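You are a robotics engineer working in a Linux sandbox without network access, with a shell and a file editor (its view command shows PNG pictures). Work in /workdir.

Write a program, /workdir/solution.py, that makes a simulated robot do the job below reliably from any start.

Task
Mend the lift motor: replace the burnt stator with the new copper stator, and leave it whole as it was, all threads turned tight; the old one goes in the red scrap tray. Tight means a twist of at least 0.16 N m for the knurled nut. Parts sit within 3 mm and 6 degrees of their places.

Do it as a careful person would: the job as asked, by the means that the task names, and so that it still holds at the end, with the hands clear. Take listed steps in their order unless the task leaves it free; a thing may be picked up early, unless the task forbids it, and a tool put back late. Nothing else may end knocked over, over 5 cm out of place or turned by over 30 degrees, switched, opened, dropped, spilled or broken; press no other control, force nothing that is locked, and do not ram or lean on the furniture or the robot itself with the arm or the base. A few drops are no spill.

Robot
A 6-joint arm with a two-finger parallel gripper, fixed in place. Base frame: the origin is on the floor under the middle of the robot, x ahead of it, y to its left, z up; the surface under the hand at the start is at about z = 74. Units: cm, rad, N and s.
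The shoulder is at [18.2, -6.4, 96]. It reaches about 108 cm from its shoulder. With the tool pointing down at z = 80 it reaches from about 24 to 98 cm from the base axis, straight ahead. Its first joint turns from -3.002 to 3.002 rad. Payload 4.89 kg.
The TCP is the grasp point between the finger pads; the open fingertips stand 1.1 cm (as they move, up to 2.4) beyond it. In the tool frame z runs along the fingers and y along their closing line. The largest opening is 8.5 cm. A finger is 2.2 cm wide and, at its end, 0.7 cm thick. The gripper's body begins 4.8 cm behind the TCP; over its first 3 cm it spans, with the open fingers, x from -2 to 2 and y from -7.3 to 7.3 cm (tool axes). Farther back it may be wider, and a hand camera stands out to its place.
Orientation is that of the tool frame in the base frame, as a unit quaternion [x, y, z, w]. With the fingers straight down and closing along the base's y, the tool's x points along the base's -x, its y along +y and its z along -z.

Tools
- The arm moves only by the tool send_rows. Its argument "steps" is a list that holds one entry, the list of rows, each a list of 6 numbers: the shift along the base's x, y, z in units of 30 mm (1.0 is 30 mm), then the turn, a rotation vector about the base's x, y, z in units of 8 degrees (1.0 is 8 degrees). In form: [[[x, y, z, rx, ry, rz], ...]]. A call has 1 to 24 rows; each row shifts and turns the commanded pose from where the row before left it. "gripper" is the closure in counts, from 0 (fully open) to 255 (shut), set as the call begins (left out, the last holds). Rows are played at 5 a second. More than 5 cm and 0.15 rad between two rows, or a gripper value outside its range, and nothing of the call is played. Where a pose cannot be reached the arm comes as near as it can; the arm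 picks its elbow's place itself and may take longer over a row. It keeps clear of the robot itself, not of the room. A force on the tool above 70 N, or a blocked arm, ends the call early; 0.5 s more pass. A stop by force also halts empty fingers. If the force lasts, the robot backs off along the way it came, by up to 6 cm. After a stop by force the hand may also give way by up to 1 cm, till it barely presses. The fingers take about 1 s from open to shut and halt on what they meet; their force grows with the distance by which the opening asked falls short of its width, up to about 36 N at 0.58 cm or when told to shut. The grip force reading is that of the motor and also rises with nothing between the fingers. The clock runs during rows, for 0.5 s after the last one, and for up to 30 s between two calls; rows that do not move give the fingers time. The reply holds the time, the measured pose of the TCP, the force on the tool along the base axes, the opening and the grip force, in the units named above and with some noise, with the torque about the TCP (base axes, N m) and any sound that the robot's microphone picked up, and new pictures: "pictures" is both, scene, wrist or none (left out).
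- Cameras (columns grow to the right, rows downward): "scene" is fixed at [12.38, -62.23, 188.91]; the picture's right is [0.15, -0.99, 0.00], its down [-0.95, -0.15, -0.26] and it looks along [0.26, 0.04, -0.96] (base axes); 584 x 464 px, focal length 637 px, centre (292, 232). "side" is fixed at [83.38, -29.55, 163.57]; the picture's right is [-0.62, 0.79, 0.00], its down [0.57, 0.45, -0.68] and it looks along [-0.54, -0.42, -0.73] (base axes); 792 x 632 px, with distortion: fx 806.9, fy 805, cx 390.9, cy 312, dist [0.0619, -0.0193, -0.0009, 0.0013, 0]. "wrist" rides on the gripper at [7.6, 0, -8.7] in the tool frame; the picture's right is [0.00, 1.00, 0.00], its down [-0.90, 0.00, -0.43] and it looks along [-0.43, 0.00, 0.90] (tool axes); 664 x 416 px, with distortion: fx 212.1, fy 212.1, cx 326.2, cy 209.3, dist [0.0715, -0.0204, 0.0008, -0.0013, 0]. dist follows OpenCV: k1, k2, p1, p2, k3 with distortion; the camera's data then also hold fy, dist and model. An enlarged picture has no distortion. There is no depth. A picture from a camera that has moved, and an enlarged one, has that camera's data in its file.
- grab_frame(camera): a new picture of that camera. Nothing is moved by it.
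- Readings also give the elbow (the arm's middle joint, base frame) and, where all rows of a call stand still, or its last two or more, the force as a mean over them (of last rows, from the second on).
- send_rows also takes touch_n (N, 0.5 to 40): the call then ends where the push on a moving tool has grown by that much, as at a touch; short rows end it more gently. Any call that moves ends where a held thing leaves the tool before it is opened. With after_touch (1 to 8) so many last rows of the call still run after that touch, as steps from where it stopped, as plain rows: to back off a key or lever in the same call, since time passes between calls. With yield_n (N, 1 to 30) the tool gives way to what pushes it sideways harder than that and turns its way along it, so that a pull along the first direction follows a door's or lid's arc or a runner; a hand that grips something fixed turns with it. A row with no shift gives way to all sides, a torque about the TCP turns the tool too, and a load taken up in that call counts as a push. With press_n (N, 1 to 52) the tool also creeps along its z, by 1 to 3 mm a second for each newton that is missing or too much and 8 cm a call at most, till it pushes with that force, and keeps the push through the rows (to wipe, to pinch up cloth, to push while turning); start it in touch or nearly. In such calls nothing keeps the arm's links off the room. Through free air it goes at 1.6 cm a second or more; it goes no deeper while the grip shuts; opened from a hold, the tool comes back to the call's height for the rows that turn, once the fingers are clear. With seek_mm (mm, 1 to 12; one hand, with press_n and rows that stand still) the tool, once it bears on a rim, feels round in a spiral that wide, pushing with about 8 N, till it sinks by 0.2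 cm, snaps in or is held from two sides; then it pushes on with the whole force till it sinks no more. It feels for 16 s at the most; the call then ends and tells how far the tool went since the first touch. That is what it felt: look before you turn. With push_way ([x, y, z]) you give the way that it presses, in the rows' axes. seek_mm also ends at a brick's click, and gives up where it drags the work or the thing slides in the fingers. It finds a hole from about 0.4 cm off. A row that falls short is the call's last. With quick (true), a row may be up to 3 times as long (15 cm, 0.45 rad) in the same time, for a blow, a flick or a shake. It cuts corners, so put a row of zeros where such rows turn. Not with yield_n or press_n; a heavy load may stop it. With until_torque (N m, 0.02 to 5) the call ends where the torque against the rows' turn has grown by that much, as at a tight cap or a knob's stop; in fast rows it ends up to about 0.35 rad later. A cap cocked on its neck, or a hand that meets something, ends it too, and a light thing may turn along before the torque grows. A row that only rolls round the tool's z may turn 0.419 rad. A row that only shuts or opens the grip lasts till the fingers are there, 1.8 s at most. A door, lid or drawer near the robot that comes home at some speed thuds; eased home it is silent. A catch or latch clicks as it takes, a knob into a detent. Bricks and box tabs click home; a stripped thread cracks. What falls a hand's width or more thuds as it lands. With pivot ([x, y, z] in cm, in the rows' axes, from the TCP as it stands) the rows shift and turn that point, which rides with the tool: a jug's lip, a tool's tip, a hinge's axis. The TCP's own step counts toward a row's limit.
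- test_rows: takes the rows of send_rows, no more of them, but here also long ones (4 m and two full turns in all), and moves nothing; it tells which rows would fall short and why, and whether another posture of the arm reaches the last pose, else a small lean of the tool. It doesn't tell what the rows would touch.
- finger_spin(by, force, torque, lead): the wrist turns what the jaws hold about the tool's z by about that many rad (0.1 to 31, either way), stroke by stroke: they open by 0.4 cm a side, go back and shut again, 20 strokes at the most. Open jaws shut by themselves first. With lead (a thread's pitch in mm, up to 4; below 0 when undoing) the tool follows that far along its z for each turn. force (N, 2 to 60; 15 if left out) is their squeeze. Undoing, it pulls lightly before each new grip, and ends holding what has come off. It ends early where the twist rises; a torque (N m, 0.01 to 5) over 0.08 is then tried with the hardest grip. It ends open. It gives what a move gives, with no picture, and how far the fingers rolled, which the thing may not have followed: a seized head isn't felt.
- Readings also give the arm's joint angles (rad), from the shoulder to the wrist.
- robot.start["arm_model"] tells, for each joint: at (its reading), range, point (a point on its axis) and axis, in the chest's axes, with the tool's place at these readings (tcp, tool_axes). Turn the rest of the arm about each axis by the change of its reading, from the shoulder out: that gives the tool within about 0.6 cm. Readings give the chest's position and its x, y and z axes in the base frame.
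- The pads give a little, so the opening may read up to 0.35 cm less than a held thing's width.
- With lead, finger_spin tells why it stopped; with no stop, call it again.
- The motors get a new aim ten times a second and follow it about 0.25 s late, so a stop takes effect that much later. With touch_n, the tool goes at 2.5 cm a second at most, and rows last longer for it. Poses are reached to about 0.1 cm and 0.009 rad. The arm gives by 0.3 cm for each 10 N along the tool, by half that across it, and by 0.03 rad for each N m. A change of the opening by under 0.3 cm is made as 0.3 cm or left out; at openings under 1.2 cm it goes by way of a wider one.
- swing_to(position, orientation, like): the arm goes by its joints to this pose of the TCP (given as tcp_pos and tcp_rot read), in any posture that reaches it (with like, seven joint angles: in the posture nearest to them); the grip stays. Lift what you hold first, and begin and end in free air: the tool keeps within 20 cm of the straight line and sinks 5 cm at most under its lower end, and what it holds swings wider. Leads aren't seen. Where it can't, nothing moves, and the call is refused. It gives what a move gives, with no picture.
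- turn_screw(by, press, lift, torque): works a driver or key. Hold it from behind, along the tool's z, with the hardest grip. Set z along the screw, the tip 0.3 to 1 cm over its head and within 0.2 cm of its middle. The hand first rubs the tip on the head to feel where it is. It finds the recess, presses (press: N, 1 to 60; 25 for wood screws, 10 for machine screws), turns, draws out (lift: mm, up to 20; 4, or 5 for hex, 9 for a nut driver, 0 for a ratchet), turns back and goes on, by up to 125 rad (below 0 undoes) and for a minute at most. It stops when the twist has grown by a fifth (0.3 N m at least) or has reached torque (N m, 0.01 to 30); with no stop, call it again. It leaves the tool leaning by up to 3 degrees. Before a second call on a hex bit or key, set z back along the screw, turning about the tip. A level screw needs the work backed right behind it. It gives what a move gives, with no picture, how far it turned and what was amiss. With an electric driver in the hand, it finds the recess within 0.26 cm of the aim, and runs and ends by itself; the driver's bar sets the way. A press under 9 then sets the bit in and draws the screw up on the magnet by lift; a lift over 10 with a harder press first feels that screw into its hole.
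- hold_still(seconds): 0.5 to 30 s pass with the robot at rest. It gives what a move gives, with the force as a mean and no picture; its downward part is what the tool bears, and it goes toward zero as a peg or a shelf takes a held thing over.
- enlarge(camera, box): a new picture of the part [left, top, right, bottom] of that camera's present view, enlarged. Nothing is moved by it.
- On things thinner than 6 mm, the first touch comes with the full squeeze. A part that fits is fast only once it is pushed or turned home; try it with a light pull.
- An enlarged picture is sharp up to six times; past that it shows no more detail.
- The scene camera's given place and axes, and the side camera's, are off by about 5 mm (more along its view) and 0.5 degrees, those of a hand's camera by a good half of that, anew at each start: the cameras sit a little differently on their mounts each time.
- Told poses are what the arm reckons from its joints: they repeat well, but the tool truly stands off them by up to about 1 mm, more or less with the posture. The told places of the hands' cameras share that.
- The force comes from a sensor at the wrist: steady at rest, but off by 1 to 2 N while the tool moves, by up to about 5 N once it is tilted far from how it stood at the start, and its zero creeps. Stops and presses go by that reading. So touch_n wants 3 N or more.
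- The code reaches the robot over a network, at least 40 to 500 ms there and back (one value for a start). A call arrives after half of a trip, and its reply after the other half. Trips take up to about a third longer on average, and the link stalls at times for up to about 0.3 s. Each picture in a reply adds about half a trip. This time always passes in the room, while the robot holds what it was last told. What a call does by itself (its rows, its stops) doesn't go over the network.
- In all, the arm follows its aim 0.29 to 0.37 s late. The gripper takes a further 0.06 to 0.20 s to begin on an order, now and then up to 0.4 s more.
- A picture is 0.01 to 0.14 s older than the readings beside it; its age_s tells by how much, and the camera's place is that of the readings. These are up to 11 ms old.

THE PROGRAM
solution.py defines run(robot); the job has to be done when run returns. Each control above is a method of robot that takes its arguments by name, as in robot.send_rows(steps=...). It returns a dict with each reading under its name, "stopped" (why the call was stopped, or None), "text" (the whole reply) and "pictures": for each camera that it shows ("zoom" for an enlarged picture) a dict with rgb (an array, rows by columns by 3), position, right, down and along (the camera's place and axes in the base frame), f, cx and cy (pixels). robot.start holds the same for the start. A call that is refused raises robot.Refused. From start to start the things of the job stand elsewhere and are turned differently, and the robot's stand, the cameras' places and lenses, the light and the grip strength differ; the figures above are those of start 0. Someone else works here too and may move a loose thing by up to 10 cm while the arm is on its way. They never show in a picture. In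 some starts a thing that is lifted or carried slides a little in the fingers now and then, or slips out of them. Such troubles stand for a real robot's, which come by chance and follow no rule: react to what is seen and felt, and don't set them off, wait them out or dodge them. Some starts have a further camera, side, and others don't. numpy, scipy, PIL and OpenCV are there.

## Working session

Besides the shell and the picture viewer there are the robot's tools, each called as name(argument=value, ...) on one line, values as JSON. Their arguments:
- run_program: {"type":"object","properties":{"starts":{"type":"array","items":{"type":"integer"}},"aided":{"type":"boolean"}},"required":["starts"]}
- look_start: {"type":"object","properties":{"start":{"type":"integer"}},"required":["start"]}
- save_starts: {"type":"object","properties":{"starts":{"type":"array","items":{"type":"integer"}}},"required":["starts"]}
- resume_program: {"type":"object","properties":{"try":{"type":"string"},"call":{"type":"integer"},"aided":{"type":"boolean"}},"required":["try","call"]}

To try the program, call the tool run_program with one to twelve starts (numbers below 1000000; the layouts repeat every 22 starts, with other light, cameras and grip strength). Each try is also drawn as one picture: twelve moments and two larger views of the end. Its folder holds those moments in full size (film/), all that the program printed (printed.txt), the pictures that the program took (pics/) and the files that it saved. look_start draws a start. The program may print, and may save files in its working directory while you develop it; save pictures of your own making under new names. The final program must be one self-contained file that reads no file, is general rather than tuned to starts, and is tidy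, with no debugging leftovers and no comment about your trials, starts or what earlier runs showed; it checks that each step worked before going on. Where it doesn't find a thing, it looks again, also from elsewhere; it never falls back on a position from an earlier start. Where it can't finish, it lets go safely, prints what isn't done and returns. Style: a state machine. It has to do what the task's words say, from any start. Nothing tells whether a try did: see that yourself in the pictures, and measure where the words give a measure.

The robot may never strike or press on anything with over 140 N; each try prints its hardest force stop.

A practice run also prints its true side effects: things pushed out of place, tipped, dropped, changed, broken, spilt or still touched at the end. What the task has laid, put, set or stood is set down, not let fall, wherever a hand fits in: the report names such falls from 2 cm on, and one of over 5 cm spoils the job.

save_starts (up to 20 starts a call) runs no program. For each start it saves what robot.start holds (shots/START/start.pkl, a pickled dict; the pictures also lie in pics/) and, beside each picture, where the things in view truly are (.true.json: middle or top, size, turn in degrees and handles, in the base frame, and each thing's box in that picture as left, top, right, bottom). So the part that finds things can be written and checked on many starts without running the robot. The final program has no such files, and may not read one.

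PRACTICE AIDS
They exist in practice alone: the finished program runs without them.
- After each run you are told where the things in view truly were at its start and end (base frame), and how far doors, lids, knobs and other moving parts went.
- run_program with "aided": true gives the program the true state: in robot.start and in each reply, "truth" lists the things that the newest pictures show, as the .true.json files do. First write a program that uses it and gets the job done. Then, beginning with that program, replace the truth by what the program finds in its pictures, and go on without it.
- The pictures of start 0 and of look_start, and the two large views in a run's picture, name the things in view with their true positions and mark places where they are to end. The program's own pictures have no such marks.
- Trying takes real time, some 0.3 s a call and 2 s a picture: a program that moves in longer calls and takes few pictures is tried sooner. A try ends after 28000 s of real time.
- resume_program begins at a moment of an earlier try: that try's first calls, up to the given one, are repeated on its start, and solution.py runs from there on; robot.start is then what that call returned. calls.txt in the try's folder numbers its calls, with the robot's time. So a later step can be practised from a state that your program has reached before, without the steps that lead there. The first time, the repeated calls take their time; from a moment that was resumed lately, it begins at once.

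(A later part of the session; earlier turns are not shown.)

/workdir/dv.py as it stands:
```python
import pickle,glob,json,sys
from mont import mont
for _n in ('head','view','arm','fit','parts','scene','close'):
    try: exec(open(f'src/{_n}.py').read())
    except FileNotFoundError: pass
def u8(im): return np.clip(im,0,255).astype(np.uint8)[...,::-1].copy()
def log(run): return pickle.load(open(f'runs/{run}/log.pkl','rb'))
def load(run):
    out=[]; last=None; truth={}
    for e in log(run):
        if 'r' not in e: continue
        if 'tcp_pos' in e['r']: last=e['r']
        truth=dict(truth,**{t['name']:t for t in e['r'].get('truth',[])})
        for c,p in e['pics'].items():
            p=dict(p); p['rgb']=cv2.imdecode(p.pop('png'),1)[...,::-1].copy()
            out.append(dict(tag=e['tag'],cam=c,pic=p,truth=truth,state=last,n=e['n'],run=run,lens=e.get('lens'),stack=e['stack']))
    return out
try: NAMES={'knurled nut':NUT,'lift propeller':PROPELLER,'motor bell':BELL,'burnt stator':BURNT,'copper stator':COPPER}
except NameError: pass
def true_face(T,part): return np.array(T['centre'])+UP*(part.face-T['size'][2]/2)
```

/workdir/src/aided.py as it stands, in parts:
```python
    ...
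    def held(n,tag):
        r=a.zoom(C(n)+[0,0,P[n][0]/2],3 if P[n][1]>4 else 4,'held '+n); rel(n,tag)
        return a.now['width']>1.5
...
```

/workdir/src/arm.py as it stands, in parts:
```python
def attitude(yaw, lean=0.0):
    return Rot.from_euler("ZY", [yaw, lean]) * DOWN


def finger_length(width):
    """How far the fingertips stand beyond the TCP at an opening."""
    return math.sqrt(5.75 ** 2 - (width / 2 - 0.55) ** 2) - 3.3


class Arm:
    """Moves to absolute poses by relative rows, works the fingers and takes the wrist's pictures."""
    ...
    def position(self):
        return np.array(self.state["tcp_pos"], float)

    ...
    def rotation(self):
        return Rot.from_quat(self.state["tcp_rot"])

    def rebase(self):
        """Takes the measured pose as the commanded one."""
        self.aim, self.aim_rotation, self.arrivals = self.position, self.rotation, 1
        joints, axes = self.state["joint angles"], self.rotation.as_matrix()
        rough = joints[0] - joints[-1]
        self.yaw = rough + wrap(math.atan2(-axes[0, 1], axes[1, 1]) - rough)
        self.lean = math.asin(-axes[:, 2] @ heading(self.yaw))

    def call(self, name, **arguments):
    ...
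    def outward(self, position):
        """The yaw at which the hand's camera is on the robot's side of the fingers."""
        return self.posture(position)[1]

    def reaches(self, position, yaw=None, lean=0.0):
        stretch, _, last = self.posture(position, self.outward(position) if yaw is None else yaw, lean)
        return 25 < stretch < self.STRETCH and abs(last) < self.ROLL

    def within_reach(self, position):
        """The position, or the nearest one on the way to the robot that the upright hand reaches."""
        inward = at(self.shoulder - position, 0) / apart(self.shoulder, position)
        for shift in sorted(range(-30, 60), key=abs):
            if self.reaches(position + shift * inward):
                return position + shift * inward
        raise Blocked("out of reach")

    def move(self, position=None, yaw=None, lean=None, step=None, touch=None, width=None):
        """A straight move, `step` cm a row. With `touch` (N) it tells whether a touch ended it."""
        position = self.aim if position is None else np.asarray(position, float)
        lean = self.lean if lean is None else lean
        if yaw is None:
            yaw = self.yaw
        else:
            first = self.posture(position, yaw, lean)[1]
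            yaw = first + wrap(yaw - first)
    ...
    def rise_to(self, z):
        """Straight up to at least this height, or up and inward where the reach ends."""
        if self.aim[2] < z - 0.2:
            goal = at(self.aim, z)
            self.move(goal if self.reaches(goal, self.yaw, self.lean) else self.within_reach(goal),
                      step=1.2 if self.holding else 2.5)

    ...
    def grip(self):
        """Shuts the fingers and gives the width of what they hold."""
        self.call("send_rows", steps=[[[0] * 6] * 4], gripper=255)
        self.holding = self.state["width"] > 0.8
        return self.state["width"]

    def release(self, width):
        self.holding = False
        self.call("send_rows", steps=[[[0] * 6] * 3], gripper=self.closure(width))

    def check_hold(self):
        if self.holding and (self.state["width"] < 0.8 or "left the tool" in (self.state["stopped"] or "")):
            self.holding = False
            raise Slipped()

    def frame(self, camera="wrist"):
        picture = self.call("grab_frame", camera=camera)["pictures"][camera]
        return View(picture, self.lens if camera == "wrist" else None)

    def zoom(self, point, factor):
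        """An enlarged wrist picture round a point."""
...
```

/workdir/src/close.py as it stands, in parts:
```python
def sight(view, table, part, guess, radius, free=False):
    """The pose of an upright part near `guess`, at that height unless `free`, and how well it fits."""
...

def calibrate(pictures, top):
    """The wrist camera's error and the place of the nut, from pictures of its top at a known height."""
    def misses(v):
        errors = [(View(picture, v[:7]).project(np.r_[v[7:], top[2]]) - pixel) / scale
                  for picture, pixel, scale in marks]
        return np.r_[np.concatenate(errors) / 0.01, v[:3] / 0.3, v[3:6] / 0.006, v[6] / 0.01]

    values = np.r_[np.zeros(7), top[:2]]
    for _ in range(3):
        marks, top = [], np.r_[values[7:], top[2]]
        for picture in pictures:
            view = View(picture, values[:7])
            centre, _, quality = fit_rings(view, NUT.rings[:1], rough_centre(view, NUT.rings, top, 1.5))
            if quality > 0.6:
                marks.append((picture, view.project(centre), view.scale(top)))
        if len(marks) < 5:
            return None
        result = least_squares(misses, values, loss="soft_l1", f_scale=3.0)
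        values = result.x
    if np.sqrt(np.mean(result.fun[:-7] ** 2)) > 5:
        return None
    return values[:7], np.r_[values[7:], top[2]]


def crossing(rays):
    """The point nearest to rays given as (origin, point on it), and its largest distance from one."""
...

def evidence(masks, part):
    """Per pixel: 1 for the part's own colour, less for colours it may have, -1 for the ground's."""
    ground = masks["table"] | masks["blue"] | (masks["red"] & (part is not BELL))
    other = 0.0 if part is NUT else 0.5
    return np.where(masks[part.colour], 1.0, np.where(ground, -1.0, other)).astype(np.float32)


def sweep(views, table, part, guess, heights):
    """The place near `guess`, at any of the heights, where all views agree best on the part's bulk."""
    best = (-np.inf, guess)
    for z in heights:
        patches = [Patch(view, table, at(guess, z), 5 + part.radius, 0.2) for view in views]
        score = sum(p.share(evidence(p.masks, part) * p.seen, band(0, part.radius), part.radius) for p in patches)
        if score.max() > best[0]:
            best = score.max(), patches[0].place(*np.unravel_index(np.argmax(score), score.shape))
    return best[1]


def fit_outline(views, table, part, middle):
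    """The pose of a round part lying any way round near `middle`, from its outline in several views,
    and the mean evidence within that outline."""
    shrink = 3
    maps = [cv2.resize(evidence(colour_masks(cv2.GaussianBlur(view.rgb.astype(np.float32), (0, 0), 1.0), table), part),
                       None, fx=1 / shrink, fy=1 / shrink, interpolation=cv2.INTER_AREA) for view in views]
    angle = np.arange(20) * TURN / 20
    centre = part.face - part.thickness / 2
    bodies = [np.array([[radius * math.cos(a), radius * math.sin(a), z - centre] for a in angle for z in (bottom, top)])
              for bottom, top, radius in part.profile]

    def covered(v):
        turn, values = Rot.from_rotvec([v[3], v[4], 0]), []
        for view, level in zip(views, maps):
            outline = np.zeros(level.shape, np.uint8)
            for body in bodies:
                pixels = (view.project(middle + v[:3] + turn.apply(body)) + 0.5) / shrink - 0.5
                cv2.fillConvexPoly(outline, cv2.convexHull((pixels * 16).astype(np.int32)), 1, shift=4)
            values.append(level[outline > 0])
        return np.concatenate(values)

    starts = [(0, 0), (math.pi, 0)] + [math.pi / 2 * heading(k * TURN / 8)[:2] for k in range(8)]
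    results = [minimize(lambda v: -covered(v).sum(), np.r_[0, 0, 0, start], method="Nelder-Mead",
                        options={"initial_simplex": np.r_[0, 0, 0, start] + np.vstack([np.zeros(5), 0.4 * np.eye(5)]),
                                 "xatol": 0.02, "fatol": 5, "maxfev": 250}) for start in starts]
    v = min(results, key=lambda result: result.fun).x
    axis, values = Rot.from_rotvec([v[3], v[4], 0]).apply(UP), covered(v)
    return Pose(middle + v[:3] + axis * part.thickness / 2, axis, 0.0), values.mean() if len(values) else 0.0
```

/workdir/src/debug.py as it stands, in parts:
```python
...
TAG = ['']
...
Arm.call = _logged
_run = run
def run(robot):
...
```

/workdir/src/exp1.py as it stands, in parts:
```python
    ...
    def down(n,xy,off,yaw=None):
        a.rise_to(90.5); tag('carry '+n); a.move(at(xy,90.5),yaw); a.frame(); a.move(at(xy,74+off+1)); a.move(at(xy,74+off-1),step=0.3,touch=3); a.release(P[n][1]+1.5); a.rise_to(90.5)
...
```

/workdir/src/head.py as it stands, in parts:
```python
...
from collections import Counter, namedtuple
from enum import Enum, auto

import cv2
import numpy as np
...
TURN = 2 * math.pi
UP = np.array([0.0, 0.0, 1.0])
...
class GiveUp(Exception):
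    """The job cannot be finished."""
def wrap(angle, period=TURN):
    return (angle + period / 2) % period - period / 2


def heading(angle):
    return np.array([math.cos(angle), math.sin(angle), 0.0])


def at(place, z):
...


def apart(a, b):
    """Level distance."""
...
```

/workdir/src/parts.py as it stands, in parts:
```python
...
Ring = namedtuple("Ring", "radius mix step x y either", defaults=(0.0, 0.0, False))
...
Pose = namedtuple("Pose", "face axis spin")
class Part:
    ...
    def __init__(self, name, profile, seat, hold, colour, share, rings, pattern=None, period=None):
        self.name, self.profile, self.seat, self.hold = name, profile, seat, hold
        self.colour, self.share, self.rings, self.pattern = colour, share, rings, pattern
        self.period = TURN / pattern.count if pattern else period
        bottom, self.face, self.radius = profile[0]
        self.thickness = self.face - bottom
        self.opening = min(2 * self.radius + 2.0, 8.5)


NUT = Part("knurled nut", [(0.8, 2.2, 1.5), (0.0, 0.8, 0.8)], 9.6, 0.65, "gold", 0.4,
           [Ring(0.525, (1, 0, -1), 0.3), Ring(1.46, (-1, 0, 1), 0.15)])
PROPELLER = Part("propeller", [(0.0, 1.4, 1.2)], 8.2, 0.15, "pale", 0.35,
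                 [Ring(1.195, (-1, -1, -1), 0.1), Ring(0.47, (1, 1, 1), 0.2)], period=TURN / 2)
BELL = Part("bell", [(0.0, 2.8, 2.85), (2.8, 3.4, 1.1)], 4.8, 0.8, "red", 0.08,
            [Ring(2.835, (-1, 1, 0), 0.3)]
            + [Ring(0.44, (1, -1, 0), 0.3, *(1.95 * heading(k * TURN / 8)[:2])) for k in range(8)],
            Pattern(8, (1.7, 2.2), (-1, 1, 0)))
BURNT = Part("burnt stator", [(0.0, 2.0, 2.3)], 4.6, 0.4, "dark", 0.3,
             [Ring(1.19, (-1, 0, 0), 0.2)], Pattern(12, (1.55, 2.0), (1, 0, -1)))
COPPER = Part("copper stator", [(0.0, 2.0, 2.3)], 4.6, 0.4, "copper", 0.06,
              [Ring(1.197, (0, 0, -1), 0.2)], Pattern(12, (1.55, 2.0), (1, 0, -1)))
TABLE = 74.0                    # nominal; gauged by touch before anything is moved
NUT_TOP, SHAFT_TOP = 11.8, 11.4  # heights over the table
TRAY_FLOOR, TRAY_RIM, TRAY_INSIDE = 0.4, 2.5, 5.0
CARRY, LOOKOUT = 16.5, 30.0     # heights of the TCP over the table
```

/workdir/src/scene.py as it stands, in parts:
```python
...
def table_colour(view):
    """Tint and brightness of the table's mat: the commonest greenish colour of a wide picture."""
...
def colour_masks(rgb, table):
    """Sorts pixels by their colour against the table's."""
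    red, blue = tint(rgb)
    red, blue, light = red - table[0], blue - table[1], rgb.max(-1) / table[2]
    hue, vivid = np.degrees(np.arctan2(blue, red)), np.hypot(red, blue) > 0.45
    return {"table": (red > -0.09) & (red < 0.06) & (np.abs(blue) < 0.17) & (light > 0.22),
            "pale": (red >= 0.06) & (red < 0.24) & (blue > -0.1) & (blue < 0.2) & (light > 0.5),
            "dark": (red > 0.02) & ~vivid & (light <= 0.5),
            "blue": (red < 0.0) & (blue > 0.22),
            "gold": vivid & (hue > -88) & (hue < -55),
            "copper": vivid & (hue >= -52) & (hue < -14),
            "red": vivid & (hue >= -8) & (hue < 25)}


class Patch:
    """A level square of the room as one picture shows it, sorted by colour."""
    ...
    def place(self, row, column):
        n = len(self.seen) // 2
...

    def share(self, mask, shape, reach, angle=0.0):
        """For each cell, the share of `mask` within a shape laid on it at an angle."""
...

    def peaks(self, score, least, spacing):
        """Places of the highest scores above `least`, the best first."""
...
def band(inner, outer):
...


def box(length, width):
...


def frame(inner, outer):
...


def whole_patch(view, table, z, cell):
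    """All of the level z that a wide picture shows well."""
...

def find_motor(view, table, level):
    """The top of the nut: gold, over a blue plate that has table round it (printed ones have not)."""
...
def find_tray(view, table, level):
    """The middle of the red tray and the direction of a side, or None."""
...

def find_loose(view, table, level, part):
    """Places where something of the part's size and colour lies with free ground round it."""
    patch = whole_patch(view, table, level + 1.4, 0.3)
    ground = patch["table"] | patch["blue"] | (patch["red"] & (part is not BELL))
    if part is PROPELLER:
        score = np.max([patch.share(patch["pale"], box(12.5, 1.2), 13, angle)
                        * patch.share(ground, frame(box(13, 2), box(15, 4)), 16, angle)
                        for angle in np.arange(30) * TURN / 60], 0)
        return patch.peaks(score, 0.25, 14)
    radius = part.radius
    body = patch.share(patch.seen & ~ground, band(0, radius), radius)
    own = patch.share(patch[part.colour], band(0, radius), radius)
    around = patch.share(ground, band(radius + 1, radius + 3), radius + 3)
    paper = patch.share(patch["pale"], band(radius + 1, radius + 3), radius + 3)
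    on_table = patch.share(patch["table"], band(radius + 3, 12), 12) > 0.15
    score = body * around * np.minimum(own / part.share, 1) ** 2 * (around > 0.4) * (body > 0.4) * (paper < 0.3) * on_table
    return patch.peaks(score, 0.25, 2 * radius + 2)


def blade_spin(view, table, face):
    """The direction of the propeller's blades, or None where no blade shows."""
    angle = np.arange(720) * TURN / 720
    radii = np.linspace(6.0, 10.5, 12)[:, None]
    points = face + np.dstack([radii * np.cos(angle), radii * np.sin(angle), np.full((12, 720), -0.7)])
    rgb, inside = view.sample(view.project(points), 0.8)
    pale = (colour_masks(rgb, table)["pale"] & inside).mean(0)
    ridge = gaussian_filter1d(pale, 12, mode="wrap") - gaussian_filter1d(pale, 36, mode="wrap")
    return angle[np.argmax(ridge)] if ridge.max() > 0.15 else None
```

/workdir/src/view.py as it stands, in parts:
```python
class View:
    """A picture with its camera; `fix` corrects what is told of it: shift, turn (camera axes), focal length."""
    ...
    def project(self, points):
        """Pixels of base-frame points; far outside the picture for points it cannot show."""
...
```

```bash
cd /workdir && python3 - <<'E'
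s=open('src/parts.py').read()
s=s.replace("[Ring(1.195, (-1, -1, -1), 0.1), Ring(0.47, (1, 1, 1), 0.2)]","[Ring(1.195, (-1, -1, -1), 0.05, either=True), Ring(0.515, (1, 1, 1), 0.1)]")
open('src/parts.py','w').write(s)
s=open('src/scene.py').read()
a=s.index('    return {"table"'); b=s.index('            "blue"')
s=s[:a]+'''    mat = (red > -0.09) & (red < 0.06) & (np.abs(blue) < 0.17) & (light > 0.22)
    return {"table": mat,
            "pale": (red >= 0.06) & (red < 0.24) & (blue > -0.1) & (blue < 0.2) & (light > 0.5),
            "dark": ~mat & ~vivid & (red > 0.0) & (light <= 0.5),
'''+s[b:]
a=s.index('def find_loose'); b=s.index('def blade_spin')
s=s[:a]+'''def ground(masks, part):
    """What a part may lie on and be told from: the table, the plate, the tray."""
    return masks["table"] | masks["blue"] | (masks["red"] & (part is not BELL))


def find_loose(view, table, level, part):
    """Places where something of the part's size lies with free ground round it; its colour ranks it."""
    patch = whole_patch(view, table, level + 1.4, 0.3)
    below = ground(patch.masks, part)
    if part is PROPELLER:
        score = np.max([patch.share(patch["pale"], box(12.5, 1.2), 13, angle)
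                        * patch.share(below, frame(box(13, 2), box(15, 4)), 16, angle)
                        for angle in np.arange(30) * TURN / 60], 0)
        return patch.peaks(score, 0.25, 14)
    inner, outer = 0.85 * part.radius, part.radius + 3
    body = patch.share(patch.seen & ~below, band(0, inner), inner)
    own = patch.share(patch[part.colour], band(0, inner), inner)
    around = patch.share(below, band(outer - 2, outer), outer)
    paper = patch.share(patch["pale"], band(outer - 2, outer), outer)
    on_table = patch.share(patch["table"], band(outer, 12), 12) > 0.15
    likely = on_table & (body > 0.4) & (around > 0.45) & (paper < 0.3) & (own > 0.1 * part.share)
    return patch.peaks(likely * body * around * (0.4 + 0.6 * np.minimum(own / part.share, 1)), 0.15, 2 * outer - 4)


'''+s[b:]
open('src/scene.py','w').write(s)
s=open('src/close.py').read()
a=s.index('def evidence'); b=s.index('def fit_outline')
s=s[:a]+'''def evidence(masks, part):
    """Per pixel: 1 for the part's own colour, less for greys it may have, below 0 for all else."""
    grey = (masks["dark"] | masks["pale"]) & (part is not NUT)
    return np.select([masks[part.colour], ground(masks, part), grey], [1.0, -1.0, 0.6], -0.3).astype(np.float32)


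def sweep(views, table, part, guess, heights):
    """The place near `guess`, at any of the heights, where all views agree best on the part's bulk."""
    best, radius = (-np.inf, guess), part.radius
    for z in heights:
        score = 0.0
        for view in views:
            patch = Patch(view, table, at(guess, z), 6 + radius, 0.2)
            level = np.where(patch.seen, evidence(patch.masks, part), -1.0) + 1
            score += (patch.share(level, band(0, 0.85 * radius), radius)
                      - 0.5 * patch.share(level, band(radius + 0.8, radius + 2), radius + 2))
        if score.max() > best[0]:
            best = score.max(), patch.place(*np.unravel_index(np.argmax(score), score.shape))
    return best[1]


'''+s[b:]
open('src/close.py','w').write(s)
E
python3 t2.py | grep -v ' z[789]' ; python3 t2.py | grep 'lift prop'; python3 t1.py | cut -c1-150
```

```text
012_start5 [-0.15   0.222  0.422  0.002  0.005  0.002 -0.001] [ 52.97 -70.56  85.82]
(np.float64(-0.0949999999999998), np.float64(-0.22499999999999964), np.float32(110.193565))
   knurled nut up [-0.2 -0.2  0.9] [ 0.13  0.01 -0.09] [-0.18 -0.14  0.97] e0.67 q1.00 0.3s [0.2]
   knurled nut side [ 0.  -0.2 -0.5] [-0.04 -0.04 -0.06] [-0.8  -0.6  -0.04] e0.79 q0.34 0.3s [0.3]
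   knurled nut flipped [-0.2 -0.2 -0.1] [ 0.09  0.   -1.  ] [-0.17 -0.14  0.97] e0.82 q0.52 0.3s [0.2]
   knurled nut side2 [ 0.2  0.  -0.4] [ 0.01 -0.08 -0.17] [0.78 0.62 0.06] e0.94 q0.36 0.3s [0.4]
   motor bell up [ 0.4  0.  -0.7] [ 0.04 -0.06  0.  ] [-0.19  0.02  0.98] e0.84 q1.00 0.4s [0.7]
   motor bell side [ 0.4  0.  -0.9] [-0.09 -0.08 -0.25] [-0.8 -0.6 -0. ] e0.61 q0.00 0.4s [0.7]
   motor bell flipped [ 0.4 -0.2 -0.7] [-0.03 -0.11 -0.22] [ 0.  0. -1.] e0.74 q0.06 0.4s [0.8]
   motor bell side2 [ 0.2  0.  -1.9] [ 0.04  0.05 -0.21] [0.78 0.62 0.03] e0.52 q0.00 0.4s [0.8]
   copper stator up [-0.2  0.   1. ] [ 0.08 -0.04  0.07] [ 0.62 -0.37  0.69] e0.39 q1.00 0.3s [0.0]
   copper stator side [ 0.2  0.2 -1.4] [-0.05  0.13 -0.77] [0.79 0.61 0.06] e0.34 q0.24 0.3s [0.2]
   copper stator flipped [-0.2  0.   1. ] [ 0.04 -0.07  0.12] [ 0.66 -0.29  0.7 ] e0.40 q1.00 0.3s [0.1]
   copper stator side2 [ 0.2  0.4 -1.4] [ 0.08  0.1  -0.76] [0.78 0.63 0.06] e0.38 q0.28 0.3s []
012_start8 [ 0.007  0.123  0.396 -0.     0.005 -0.004  0.004] [ 47.86 -65.58  85.77]
(np.float64(-0.04499999999999977), np.float64(-0.2649999999999997), np.float32(109.772))
   knurled nut up [-0.2 -0.2  0.9] [ 0.01 -0.13 -0.12] [-0.11  0.04  0.99] e0.66 q1.00 0.3s [0.2]
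   knurled nut side [ 0.  -0.2 -0.5] [-0.04  0.   -0.15] [-0.81 -0.58 -0.05] e0.83 q0.37 0.3s [0.2]
   knurled nut flipped [-0.2 -0.2 -0.7] [ 0.05 -0.01 -1.54] [-0.14 -0.1   0.98] e0.81 q0.51 0.3s [0.2]
   knurled nut side2 [ 0.   0.  -0.4] [-0.08 -0.   -0.05] [0.8  0.6  0.05] e0.93 q0.38 0.3s [0.1]
   motor bell up [ 0.4  0.  -0.7] [ 0.01 -0.04  0.  ] [-0.15  0.07  0.99] e0.82 q1.00 0.3s [0.5]
   motor bell side [ 0.2  0.2 -0.8] [-0.13 -0.02 -0.21] [-0.81 -0.59 -0.01] e0.61 q0.00 0.4s [0.6]
   motor bell flipped [ 0.2 -0.2  0.3] [-0.04 -0.   -0.25] [-0.    0.04 -1.  ] e0.74 q0.00 0.3s [0.8]
   motor bell side2 [ 0.   0.  -0.8] [ 0.    0.02 -0.26] [0.8  0.6  0.02] e0.51 q0.00 0.4s [0.8]
   copper stator up [-0.2 -0.2  1. ] [ 0.04 -0.06  0.06] [ 0.64 -0.26  0.72] e0.39 q1.00 0.3s [0.2]
   copper stator side [ 0.2  0.2 -1.4] [-0.11  0.18 -0.79] [0.8  0.6  0.07] e0.35 q0.23 0.3s []
   copper stator flipped [-0.2  0.   0.7] [-0.15 -0.02 -0.2 ] [ 0.89  0.02 -0.45] e0.39 q1.00 0.3s [0.3]
   copper stator side2 [ 0.   0.2 -0.4] [-0.05  0.06 -0.4 ] [-0.79 -0.61 -0.06] e0.41 q0.24 0.3s [0.4]
  lift propeller z90 w4.5 [-0.05 -0.07] q0.93 [-0.09 -0.07  0.09] [1.2 0.2] q0.94 
  lift propeller z85 w4.5 [-0.08 -0.05] q0.86 [-0.11 -0.05  0.04] [0.6 0.1] q0.86 
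  lift propeller z85 w2.4 [-0.08 -0.09] q0.74 [-0.02 -0.09 -0.07] [-2.2  0.1] q0.76 
  lift propeller z91 w4.5 [-0.14 -0.08] q0.91 [-0.17 -0.08  0.06] [ 1.4 -0.1] q0.91 
  lift propeller z85 w4.5 [-0.14 -0.11] q0.85 [-0.17 -0.11  0.04] [ 1.  -0.1] q0.84 
  lift propeller z85 w2.4 [-0.16 -0.04] q0.78 [-0.06 -0.04 -0.14] [-1.8 -0. ] q0.82 
 0 | sc M  0.8 T  0.7 S 0.9,8.1 | si M  0.9 T  0.3 S 0.3,16.4 | wr M    - T    - S  0.8s
 1 | sc M  0.6 T  0.9 S 0.6,12.7 | si M  0.4 T  0.6 S 0.2,22.6 | wr M    - T    - S 65.2 0.8s
 2 | sc M  0.9 T  1.1 S 1.5,6.2,67.5,60.5 | si M  0.6 T  1.0 S 0.9,11.2,70.5 | wr M    - T    - S  0.9s
 3 | sc M  0.9 T  1.0 S 3.4,12.4 | si M  2.5 T  2.9 S 1.7,25.9 | wr M  0.5 T  0.2 S 12.4 0.8s
 4 | sc M  0.3 T  0.4 S 0.5,19.9 | si M  0.5 T  1.1 S 0.2,27.8,21.7 | wr M    - T  0.5 S  0.8s
 5 | sc M  1.4 T  1.4 S 1.6,19.8 | si M  1.6 T  1.4 S 0.6,21.5,30.5,90.1 | wr M  2.2 T  0.7 S 18.1 0.8s
 6 | sc M  0.2 T  0.5 S 0.3,19.7 | si M  0.4 T  0.6 S 0.7,30.3,23.6 | wr M  0.5 T  0.1 S 21.7 0.9s
 7 | sc M  0.5 T  0.5 S 0.6,9.0,72.6,71.3 | si M  1.6 T  0.4 S 0.2,19.0,11.0 | wr M    - T    - S  0.8s
 8 | sc M  1.2 T  0.9 S 1.2,21.1 | si M  1.3 T  1.7 S 0.7,25.3 | wr M    - T  0.9 S  0.8s
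 9 | sc M  0.2 T  0.4 S 0.1,13.0 | si M  1.3 T  0.5 S 0.4,7.5,58.8,54.7 | wr M  0.8 T  1.2 S 1.6,9.1 0.9s
10 | sc M  0.5 T  0.7 S 0.6,21.7 | si M  1.5 T  3.2 S 0.5 | wr M    - T    - S  0.8s
11 | sc M  0.4 T  0.3 S 8.0,1.2,59.3 | si M  1.4 T  1.3 S 1.4,7.6,46.6,43.1 | wr M    - T  0.5 S 0.2 0.9s
12 | sc M  0.8 T  1.0 S 0.9,11.1,75.0 | si M  1.1 T  5.3 S 4.8 | wr M  0.4 T  0.7 S 0.6 0.9s
13 | sc M  0.4 T  0.5 S 0.8,18.0 | si M  0.7 T  0.9 S 0.3,26.4 | wr M    - T    - S  0.8s
14 | sc M  0.8 T  1.0 S 1.0,14.5 | si M  0.6 T  0.3 S 0.5,20.1 | wr M    - T  0.6 S  0.9s
15 | sc M  0.9 T  1.1 S 1.3,14.9 | si M  1.7 T  0.6 S 0.2,27.7,81.7,87.2 | wr M    - T  0.6 S  0.8s
16 | sc M  0.3 T  0.3 S 0.3,13.8,78.3,72.4 | si M  0.5 T  0.1 S 0.2,20.7 | wr M    - T  0.1 S  0.9s
17 | sc M  0.2 T  0.7 S 0.3,14.8,67.0,56.9 | si M  1.7 T  0.5 S 0.3,20.3,63.3,69.3 | wr M    - T  0.9 S  0.9s
18 | sc M  0.2 T  0.5 S 2.1,12.2 | si M  0.5 T  0.5 S 0.1,16.6 | wr M    - T    - S  0.8s
19 | sc M  1.4 T  1.5 S 1.7,7.4 | si M  0.2 T  0.7 S 0.2,16.2 | wr M  2.4 T  0.6 S 1.9 0.9s
20 | sc M  0.3 T  0.3 S 0.1,24.6 | si M  1.0 T  0.5 S 0.3,21.9 | wr M  1.3 T  1.4 S 30.4 0.9s
21 | sc M  0.6 T  1.0 S 0.7,28.3 | si M  1.1 T  1.2 S 0.5,35.4 | wr M    - T    - S 0.5 0.9s
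```

```bash
cd /workdir && python3 - <<'E'
s=open('src/scene.py').read()
s=s.replace('''    likely = on_table & (body > 0.4) & (around > 0.45) & (paper < 0.3) & (own > 0.1 * part.share)
''','''    coloured = (around > 0.45) & (paper < 0.3) & (own > 0.1 * part.share)
    likely = on_table & (body > 0.3) & (coloured | (around > 0.88))
''').replace("0.15, 2 * outer - 4)","0.12, 2 * outer - 4)")
open('src/scene.py','w').write(s)

s=open('src/close.py').read()
a=s.index('def fit_outline')
s=s[:a]+'''def fit_outline(views, table, level, part, guess):
    """The pose of a round part that lies any way round near `guess`, from its outline in several views."""
    shrink = 3
    maps = [cv2.resize(evidence(colour_masks(cv2.GaussianBlur(view.rgb.astype(np.float32), (0, 0), 1.0), table), part),
                       None, fx=1 / shrink, fy=1 / shrink, interpolation=cv2.INTER_AREA) for view in views]
    circle = np.array([heading(k * TURN / 20) for k in range(20)])
    bodies = [np.vstack([radius * circle + UP * (z - part.face) for z in (bottom, top)])
              for bottom, top, radius in part.profile]

    def placed(v):
        turn = Rot.from_rotvec([v[3], v[4], 0])
        axis = turn.apply(UP)
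        face = guess + v[:3] + axis * part.thickness / 2
        face[2] = max(face[2], level + part.depth(axis))
        return Pose(face, axis, 0.0), turn

    def covered(v):
        (pose, turn), values = placed(v), []
        for view, picture in zip(views, maps):
            outline = np.zeros(picture.shape, np.uint8)
            for body in bodies:
                pixels = (view.project(pose.face + turn.apply(body)) + 0.5) / shrink - 0.5
                cv2.fillConvexPoly(outline, cv2.convexHull((pixels * 16).astype(np.int32)), 1, shift=4)
            values.append(picture[outline > 0])
        return np.concatenate(values)

    results = []
    for tilt in [(0, 0), (math.pi, 0)] + [math.pi / 2 * heading(k * TURN / 8)[:2] for k in range(8)]:
        simplex = np.r_[0, 0, 0, tilt] + np.vstack([np.zeros(5), 0.4 * np.eye(5)])
        results.append(minimize(lambda v: -covered(v).sum(), simplex[0], method="Nelder-Mead",
                                options={"initial_simplex": simplex, "xatol": 0.02, "fatol": 5, "maxfev": 250}))
    best = min(results, key=lambda result: result.fun).x
    values = covered(best)
    if len(values) == 0 or values.mean() < 0.15 or np.mean(values > 0.8) < part.share:
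        return None
    return placed(best)[0]
'''
open('src/close.py','w').write(s)

s=open('src/parts.py').read()
s=s.replace('''        self.opening = min(2 * self.radius + 2.0, 8.5)
''','''        self.opening = min(2 * self.radius + 2.0, 8.5)

    def middle(self, pose):
        """The middle of the gripped cylinder."""
        return pose.face - pose.axis * self.thickness / 2

    def depth(self, axis):
        """How far the lowest point lies below the middle of the top face."""
        return max((self.face - z) * axis[2] + radius * math.hypot(axis[0], axis[1])
                   for bottom, top, radius in self.profile for z in (bottom, top))
''')
open('src/parts.py','w').write(s)

s=open('src/arm.py').read()
s=s.replace('''        return View(picture, self.lens if camera == "wrist" else None)''','''        return self.wide(picture) if camera == "wrist" else View(picture)

    def wide(self, picture):
        """A whole wrist picture, without the rows that the hand fills."""
        return View(picture, self.lens, rows=228)''')
s=s.replace('''    def move(self, position=None''','''    def nearest_yaw(self, position, yaw, period, wish):
        """Of the yaws a period apart, the reachable one nearest to `wish`."""
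        yaws = [yaw + k * period for k in range(round(TURN / period))]
        return min(yaws, key=lambda y: abs(wrap(y - wish)) + TURN * (abs(wrap(y - self.outward(position))) > 2.8))

    def move(self, position=None''')
s=s.replace('''    def check_hold(self):''','''    def spin(self, direction, torque):
        """Screws the nut between the fingers on (+1) or off (-1) until that stops, and tells why."""
        for _ in range(5):
            reply = self.call("finger_spin", by=31 * direction, force=25, torque=torque, lead=PITCH * direction)
            if reply["stopped"]:
                break
        self.rebase()
        return reply["stopped"] or ""

    def check_hold(self):''')
open('src/arm.py','w').write(s)
E
cat >> src/parts.py <<'E'
PITCH, TIGHT = 1.25, 0.28       # the thread in mm; the nut's twist in N m, well over the 0.16 asked
E
cat > src/bench.py <<'E'
class Bench:
    """What is known of the table round the motor: free ground, the tray, and room for the hand."""

    HALF, CELL = 55.0, 0.5
    # The hand as boxes in the tool frame (middle, half sizes): fingers, links, body, camera.
    HAND = np.array([[[0, 0, 0.2], [1.2, 4.0, 2.2]], [[0, 0, -5], [2.0, 7.3, 3.0]],
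                     [[0, 0, -17], [4.3, 4.3, 9.0]], [[6.9, 0, -8.7], [2.9, 2.5, 2.2]]])

    def __init__(self, arm, table, top, blades):
        self.arm, self.table = arm, table
        self.level = top[2] - NUT_TOP
        self.axis = at(top, self.level)
        self.facing = arm.nearest_yaw(top, blades, TURN / 2, arm.outward(top))
        self.front = heading(self.facing + TURN / 4)
        self.front *= np.sign(self.front @ (arm.shoulder - top))
        self.free = np.zeros((2 * round(self.HALF / self.CELL) + 1,) * 2, bool)
        steps = np.linspace(-self.HALF, self.HALF, len(self.free))
        self.cells = self.axis + np.dstack([*np.meshgrid(steps, steps), np.zeros(self.free.shape)])
        self.tray = None

    def note(self, view):
        """Takes in a wide wrist picture made with empty fingers."""
        patch = Patch(view, self.table, self.axis, self.HALF, self.CELL)
        near = np.linalg.norm(self.cells - view.origin, axis=2) < 1.6 * (view.origin[2] - self.level)
        free = cv2.morphologyEx(patch["table"].astype(np.uint8), cv2.MORPH_CLOSE, np.ones((2, 2), np.uint8))
        self.free = np.where(patch.seen & near, free > 0, self.free)

    def take(self, place, radius):
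        self.free &= np.linalg.norm(self.cells - at(place, self.level), axis=2) > radius

    def in_tray(self, place, margin=0.0):
        if self.tray is None:
            return False
        middle, angle = self.tray
        offset = at(place - middle, 0)
        return max(abs(offset @ heading(angle)), abs(offset @ heading(angle + TURN / 4))) < TRAY_INSIDE - margin

    def spot(self, room, ahead, blades=None):
        """A free place near the motor and at least `ahead` in front of it, with `room` round it
        if that can be had; with the direction `blades`, round a propeller's length."""
        clear = cv2.distanceTransform(self.free.astype(np.uint8), cv2.DIST_L2, 5) * self.CELL
        if blades is not None:
            line = np.zeros((45, 45), np.uint8)
            cv2.line(line, *(tuple(int(v) for v in np.round(22 + s * heading(blades)[:2])) for s in (-22, 22)), 1)
            clear = cv2.erode(clear, line)
        offset = self.cells - self.axis
        cost = np.linalg.norm(offset, axis=2) + 8 * np.maximum(room - clear, 0)
        usable = (offset @ self.front >= ahead) & (clear > 0.6 * room)
        for place in self.cells[usable][np.argsort(cost[usable])]:
            if self.arm.reaches(place + UP * (CARRY + 4)):
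                return place
        raise GiveUp("no free place on the table")

    def taken(self, middle, yaw, xs, ys):
        """The share of a pair of strips, either side of the hand's middle plane, that is not free ground."""
        x, y = np.meshgrid(np.arange(*xs, 0.5), np.r_[np.arange(*ys, 0.4), -np.arange(*ys, 0.4)])
        points = middle - self.axis + x[..., None] * heading(yaw) + y[..., None] * heading(yaw + TURN / 4)
        index = np.clip(np.round((points + self.HALF) / self.CELL).astype(int), 0, len(self.free) - 1)
        return 1 - self.free[index[..., 1], index[..., 0]].mean()

    def crowding(self, goal, yaw, lean, middle, radius, blades_on):
        """How badly the hand at a grasp, and on its way there, comes over things or into the motor."""
        back = math.tan(lean)
        cost = (10 * self.taken(middle, yaw, (-1.6, 1.7 + 2 * back), (radius + 0.9, radius + 3.1))
                + 2 * self.taken(middle, yaw, (-2.5 + 5 * back, 2.6 + 5 * back), (radius + 3.1, 9))
                + self.taken(middle, yaw, (-10 + 18 * back, -4 + 18 * back), (0, 3)))
        balls = [(0, 2.5, 2.9), (0, 5.5, 2.9), (0, 8, 1.5), (0, 10.5, 1.0)]
        if blades_on:
            balls += [(along, 8.9, 1.5) for along in np.linspace(-11.5, 11.5, 11)]
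        balls = np.array(balls)
        points = self.axis + balls[:, :1] * heading(self.facing) + balls[:, 1:2] * UP
        local = attitude(yaw, lean).inv().apply(points - goal)
        gaps = [np.linalg.norm(np.maximum(np.abs(local + UP * rise - centre) - half, 0), axis=1) - balls[:, 2]
                for rise in (0, 4, 8) for centre, half in self.HAND]
        return cost + 3 * max(1.0 - np.min(gaps), 0)
E
cat > src/job.py <<'E'
class State(Enum):
    SURVEY = auto()      # find the motor
    CALIBRATE = auto()   # gauge its height and place, and the wrist camera
    NEXT = auto()        # go on to the next step
    LOCATE = auto()      # look at the step's part: is it where the step wants it?
    EXAMINE = auto()     # look from three sides at a part that does not stand as expected
    SEARCH = auto()      # look for a part all over the table
    GRASP = auto()
    UNSCREW = auto()
    TURN_OVER = auto()   # a quarter turn for a part that is not upright
    PARK = auto()
    SCRAP = auto()
    MOUNT = auto()
    TIGHTEN = auto()
    INSPECT = auto()
    DONE = auto()


STEPS = [(NUT, State.PARK), (PROPELLER, State.PARK), (BELL, State.PARK), (BURNT, State.SCRAP),
         (COPPER, State.MOUNT), (BELL, State.MOUNT), (PROPELLER, State.MOUNT), (NUT, State.MOUNT)]


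class Job:
    """One method for each state; each returns the state that follows."""

    def __init__(self, robot):
        self.arm = Arm(robot)
        self.bench = self.overview = self.top = self.table = None
        self.steps = list(STEPS)       # still to do, the present one first
        self.part = self.goal = None
        self.places = {}               # where each part's top face was last
        self.home = {}                 # the spin of each part in the whole motor
        self.pose = None               # of the present part, as last seen
        self.held = None               # the same in the tool frame, its spin against the hand's yaw
        self.workplace = None          # where parts are turned over
        self.rejected = []             # places searched in vain
        self.put = False               # whether the hand has set the part where the step wants it
        self.visits = Counter()
        self.reworked = False

    def run(self):
        state = State.SURVEY
        while state is not State.DONE:
            self.visits[state] += 1
            if self.visits[state] > (24 if state is State.LOCATE else 12):
                raise GiveUp(f"{state.name} keeps failing")
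            try:
                state = getattr(self, state.name.lower())()
            except Slipped:
                state = self.after_slip()
            except Blocked as reason:
                state = self.after_block(reason)

    def after_slip(self):
        print(f"The {self.part.name} slipped out of the fingers.")
        self.put = False
        over_shaft = apart(self.arm.position, self.bench.axis) < 1.5
        self.places[self.part] = self.seat() if over_shaft else self.on_table(self.arm.position)
        self.arm.release(self.part.opening)
        return State.LOCATE

    def after_block(self, reason):
        self.visits[Blocked] += 1
        if self.visits[Blocked] > 3:
            raise GiveUp(f"the arm is held up: {reason}")
        print(f"The arm was held up: {reason}")
        if self.part is None:
            return State.SURVEY
        return State.PARK if self.arm.holding else State.LOCATE

    # ---- Places ----

    def seat(self):
        return self.bench.axis + UP * (self.part.seat + self.part.face)

    def on_table(self, place):
        floor = TRAY_FLOOR if self.bench.in_tray(place) else 0.0
        return at(place, self.bench.level + floor + self.part.face)

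    def on_shaft(self, face):
        return apart(face, self.bench.axis) < 0.4 and face[2] > self.seat()[2] - 0.6

    def upright(self):
        return self.pose.axis[2] > 0.8

    def hover(self, place, yaw, height=CARRY, width=None):
        """Brings the upright hand over a place, or as near as it reaches, clear of the motor."""
        arm, level = self.arm, self.bench.level
        arm.rise_to(level + CARRY)
        arm.move(arm.within_reach(at(place, level + height)), yaw, 0.0, width=width)

    def lookouts(self, first):
        """Wide pictures from one high place after another, and from the fixed cameras."""
        bench = self.bench
        along = heading(bench.facing)
        places = [first, bench.axis + 8 * bench.front, bench.axis + 25 * along, bench.axis - 25 * along,
                  bench.axis + 28 * bench.front]
        for swing in (0.0, 2.2):
            for place in places:
                self.hover(place, self.arm.outward(place) + swing, LOOKOUT)
                view = self.arm.frame()
                if not self.arm.holding:
                    bench.note(view)
                yield view, self.table
            for view in self.fixed_views():
                yield view, table_colour(view)

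    def fixed_views(self):
        return (self.arm.frame(camera) for camera in ("scene", "side") if camera in self.arm.robot.start["pictures"])

    # ---- Finding the motor ----

    def survey(self):
        arm = self.arm
        arm.rise_to(TABLE + LOOKOUT)
        for top in self.motor_sightings():
            yaw = arm.outward(top)
            arm.move(arm.within_reach(at(top, TABLE + LOOKOUT) - 8 * heading(yaw)), yaw, 0.0, width=8.5)
            view = arm.frame()
            self.table = table_colour(view)
            self.overview, self.top = view.picture, find_motor(view, self.table, TABLE)
            if self.top is not None:
                return State.CALIBRATE
        raise GiveUp("the motor was not found")

    def motor_sightings(self):
        """Where the cameras show the motor, as the arm stands and then from other places."""
        arm, scene = self.arm, View(self.arm.robot.start["pictures"]["scene"])
        middle = scene.origin + scene.axes[2] * (TABLE - scene.origin[2]) / scene.axes[2, 2]
        yaw = arm.outward(middle)
        for side in (None, 0, 30, -30):
            if side is not None:
                place = at(middle, TABLE + LOOKOUT + 5) - 15 * heading(yaw) + side * heading(yaw + TURN / 4)
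                arm.move(arm.within_reach(place), arm.outward(place), 0.0)
            for view in chain(self.fixed_views(), [] if side is None else [arm.frame()]):
                top = find_motor(view, table_colour(view), TABLE)
                if top is not None:
                    yield top

    def calibrate(self):
        arm = self.arm
        view = arm.zoom(self.top, 4)
        pose, quality = sight(view, self.table, NUT, self.top, 2.5)
        if quality < 0.4:
            return State.SURVEY
        top, pictures, yaw = pose.face, [view.picture], arm.outward(pose.face)
        for back, side, up, swing in ((12, 9, 8, 0), (12, -9, 8, 0), (0, 0, 6, -1.6), (0, 0, 6, 1.6)):
            arm.move(top - back * heading(yaw) + side * heading(yaw + TURN / 4) + up * UP, yaw + swing)
            pictures.append(arm.zoom(top, 5).picture)
        arm.move(top + 5 * UP, yaw, width=0.0)
        arm.grip()
        if not arm.move(top, step=0.25, touch=4):
            return State.SURVEY
        top = at(top, arm.position[2] - finger_length(0.0))
        arm.move(top + 3.5 * UP)
        pictures.append(arm.zoom(top, 5).picture)
        arm.release(8.5)
        arm.move(top + 2 * UP, step=1.0, touch=8)
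        pictures.append(arm.zoom(top, 4).picture)
        result = solve_lens(pictures, top)
        if result is None:
            return State.SURVEY
        arm.lens, top = result
        overview = arm.wide(self.overview)
        hub = top + UP * (PROPELLER.seat + PROPELLER.face - NUT_TOP)
        blades = blade_spin(overview, self.table, hub)
        if blades is None:
            return State.SURVEY
        self.bench = Bench(arm, self.table, top, blades)
        self.bench.note(overview)
        self.bench.tray = find_tray(overview, self.table, self.bench.level)
        self.places = {part: self.bench.axis + UP * (part.seat + part.face) for part in (NUT, PROPELLER, BELL, BURNT)}
        self.hover(top, self.bench.facing)
        closer = blade_spin(arm.frame(), self.table, hub)
        self.home[PROPELLER] = blades if closer is None else closer
        return State.NEXT

    # ---- Finding a part ----

    def next(self):
        if self.part is not None:
            self.steps.pop(0)
        self.visits.clear()
        self.put, self.workplace = False, None
        if not self.steps:
            return State.INSPECT
        self.part, self.goal = self.steps[0]
        return State.LOCATE if self.part in self.places else State.SEARCH

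    def locate(self):
        part, guess = self.part, self.places[self.part]
        self.hover(guess, self.bench.facing, width=part.opening)
        wide = self.arm.frame()
        self.bench.note(wide)
        if self.goal is State.SCRAP and self.bench.in_tray(guess, -3.0):
            self.bench.tray = find_tray(wide, self.table, self.bench.level) or self.bench.tray
        view = self.arm.zoom(guess, 4)
        pose, quality = sight(view, self.table, part, guess, 1.0 if self.on_shaft(guess) else 2.5, free=True)
        if quality < 0.65:
            return State.EXAMINE
        # One picture gives the distance only roughly: the shaft or the table fixes it.
        face, _ = crossing([(view.origin, pose.face), (self.bench.axis, self.bench.axis + UP)])
        if not (self.on_shaft(face) and abs(face[2] - pose.face[2]) < 0.7):
            z = self.on_table(pose.face)[2]
            if abs(pose.face[2] - z) > 0.35 or pose.axis[2] < math.cos(0.1):
                return State.EXAMINE
            face = view.origin + (pose.face - view.origin) * (z - view.origin[2]) / (pose.face[2] - view.origin[2])
        spin = blade_spin(wide, self.table, face) if part is PROPELLER else pose.spin
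        return State.EXAMINE if spin is None else self.judge(Pose(face, UP, spin))

    def examine(self):
        part, guess, level = self.part, self.places[self.part], self.bench.level
        views, wides = [], []
        for swing in (-1.9, 0.0, 1.9):
            self.hover(guess, self.arm.outward(guess) + swing, CARRY + 2)
            views.append(self.arm.zoom(guess, 3))
            wides += [self.arm.frame()] if part is PROPELLER else []
        heights = level + np.arange(1.0, 14.5 if apart(guess, self.bench.axis) < 7 else 5.5)
        if part is PROPELLER:
            faces = [at(guess, z + 0.4) for z in heights]
        else:
            middle = sweep(views, self.table, part, guess, heights)
            faces = [middle + UP * (part.thickness / 2 + rise) for rise in (0.0, -0.8, 0.8)]
        pose = next(filter(None, (sight_across(views, self.table, part, face) for face in faces)), None)
        if part is PROPELLER and pose is not None:
            spins = [spin for spin in (blade_spin(wide, self.table, pose.face) for wide in wides) if spin is not None]
            pose = pose._replace(spin=spins[0]) if spins else None
        elif pose is None and part is not PROPELLER:
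            pose = self.as_it_lies(fit_outline(views, self.table, level, part, middle))
        # The mount under the stator is dark and round too.
        if pose is None or (apart(part.middle(pose), self.bench.axis) < 2.5 and pose.face[2] < self.seat()[2] - 0.6):
            self.rejected.append(guess)
            return State.SEARCH
        return self.judge(pose)

    def as_it_lies(self, pose):
        """An outline's pose: a part that lies flat without showing its top is upside down."""
        if pose is None or abs(pose.axis[2]) < 0.7:
            return pose
        middle = self.part.middle(pose)
        face = middle - UP * self.part.thickness / 2
        return Pose(at(face, max(face[2], self.bench.level + self.part.depth(-UP))), -UP, 0.0)

    def search(self):
        bench, part = self.bench, self.part
        others = [place for other, place in self.places.items() if other is not part]
        for view, table in self.lookouts(self.places.get(part, bench.axis + 8 * bench.front)):
            for place in find_loose(view, table, bench.level, part):
                offset = place - bench.axis
                known = any(apart(place, other) < 2.5 for other in others + self.rejected + [bench.axis])
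                if not known and np.linalg.norm(offset) < 50 and offset @ bench.front > -22:
                    self.places[part] = self.on_table(place)
                    return State.LOCATE
        if not any(self.on_shaft(place) for place in self.rejected):
            self.places[part] = self.seat()
            return State.LOCATE
        raise GiveUp(f"the {part.name} was not found")

    def judge(self, pose):
        """What to do with the part, now that it has been seen."""
        part, bench = self.part, self.bench
        self.pose, self.places[part], self.rejected = pose, pose.face, []
        on_shaft = self.on_shaft(pose.face)
        if on_shaft and self.goal is not State.MOUNT:
            self.home.setdefault(COPPER if part is BURNT else part, pose.spin)
        if self.goal is State.SCRAP and bench.in_tray(part.middle(pose), 1.0) and part.middle(pose)[2] < bench.level + 3.2:
            fingers_fit = self.upright() and bench.in_tray(pose.face, 3.2)
            return State.GRASP if fingers_fit and not self.put and self.visits[State.GRASP] < 4 else State.NEXT
        if not self.upright():
            return State.TURN_OVER if self.ready_to_turn() else State.GRASP
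        if self.goal is State.PARK:
            lies_flat = abs(pose.face[2] - bench.level - part.face) < 0.3
            return State.NEXT if lies_flat and apart(pose.face, bench.axis) > 9 else State.GRASP
        if self.goal is State.MOUNT and on_shaft and (self.put or part is not NUT):
            turned = abs(wrap(pose.spin - self.home[part], part.period)) if part.period else 0.0
            allowed = math.radians(2.5 if self.visits[State.MOUNT] < 3 else 5.0)
            if abs(pose.face[2] - self.seat()[2]) < 0.22 and turned < allowed:
                return State.NEXT
        return State.GRASP

    # ---- Taking a part ----

    def grip_position(self, yaw, lean, hold):
        """The TCP's place for the pads to meet the part's middle, the fingertips `hold` over its lowest point."""
        part, pose, pad = self.part, self.pose, 0.9
        lowest = pose.face[2] - part.depth(pose.axis)
        contact = part.middle(pose)
        contact[2] = max(contact[2], lowest + hold + 1.1 * math.sin(abs(lean)) + pad * math.cos(lean))
        return contact - attitude(yaw, lean).apply(UP) * (finger_length(2 * part.radius) - pad)

    def choose_grasp(self, hold):
        """The yaw and lean with the most room for the hand, upright where that reaches."""
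        arm, bench, part, pose = self.arm, self.bench, self.part, self.pose
        if part is PROPELLER:
            yaws = [pose.spin, pose.spin + math.pi]
        elif abs(pose.axis[2]) < 0.7:
            yaws = math.atan2(pose.axis[1], pose.axis[0]) + np.array([0, math.pi])
        else:
            yaws = bench.facing + np.arange(24) * TURN / 24
        if self.on_shaft(pose.face):
            return min(yaws, key=lambda yaw: abs(wrap(yaw - bench.facing))), 0.0
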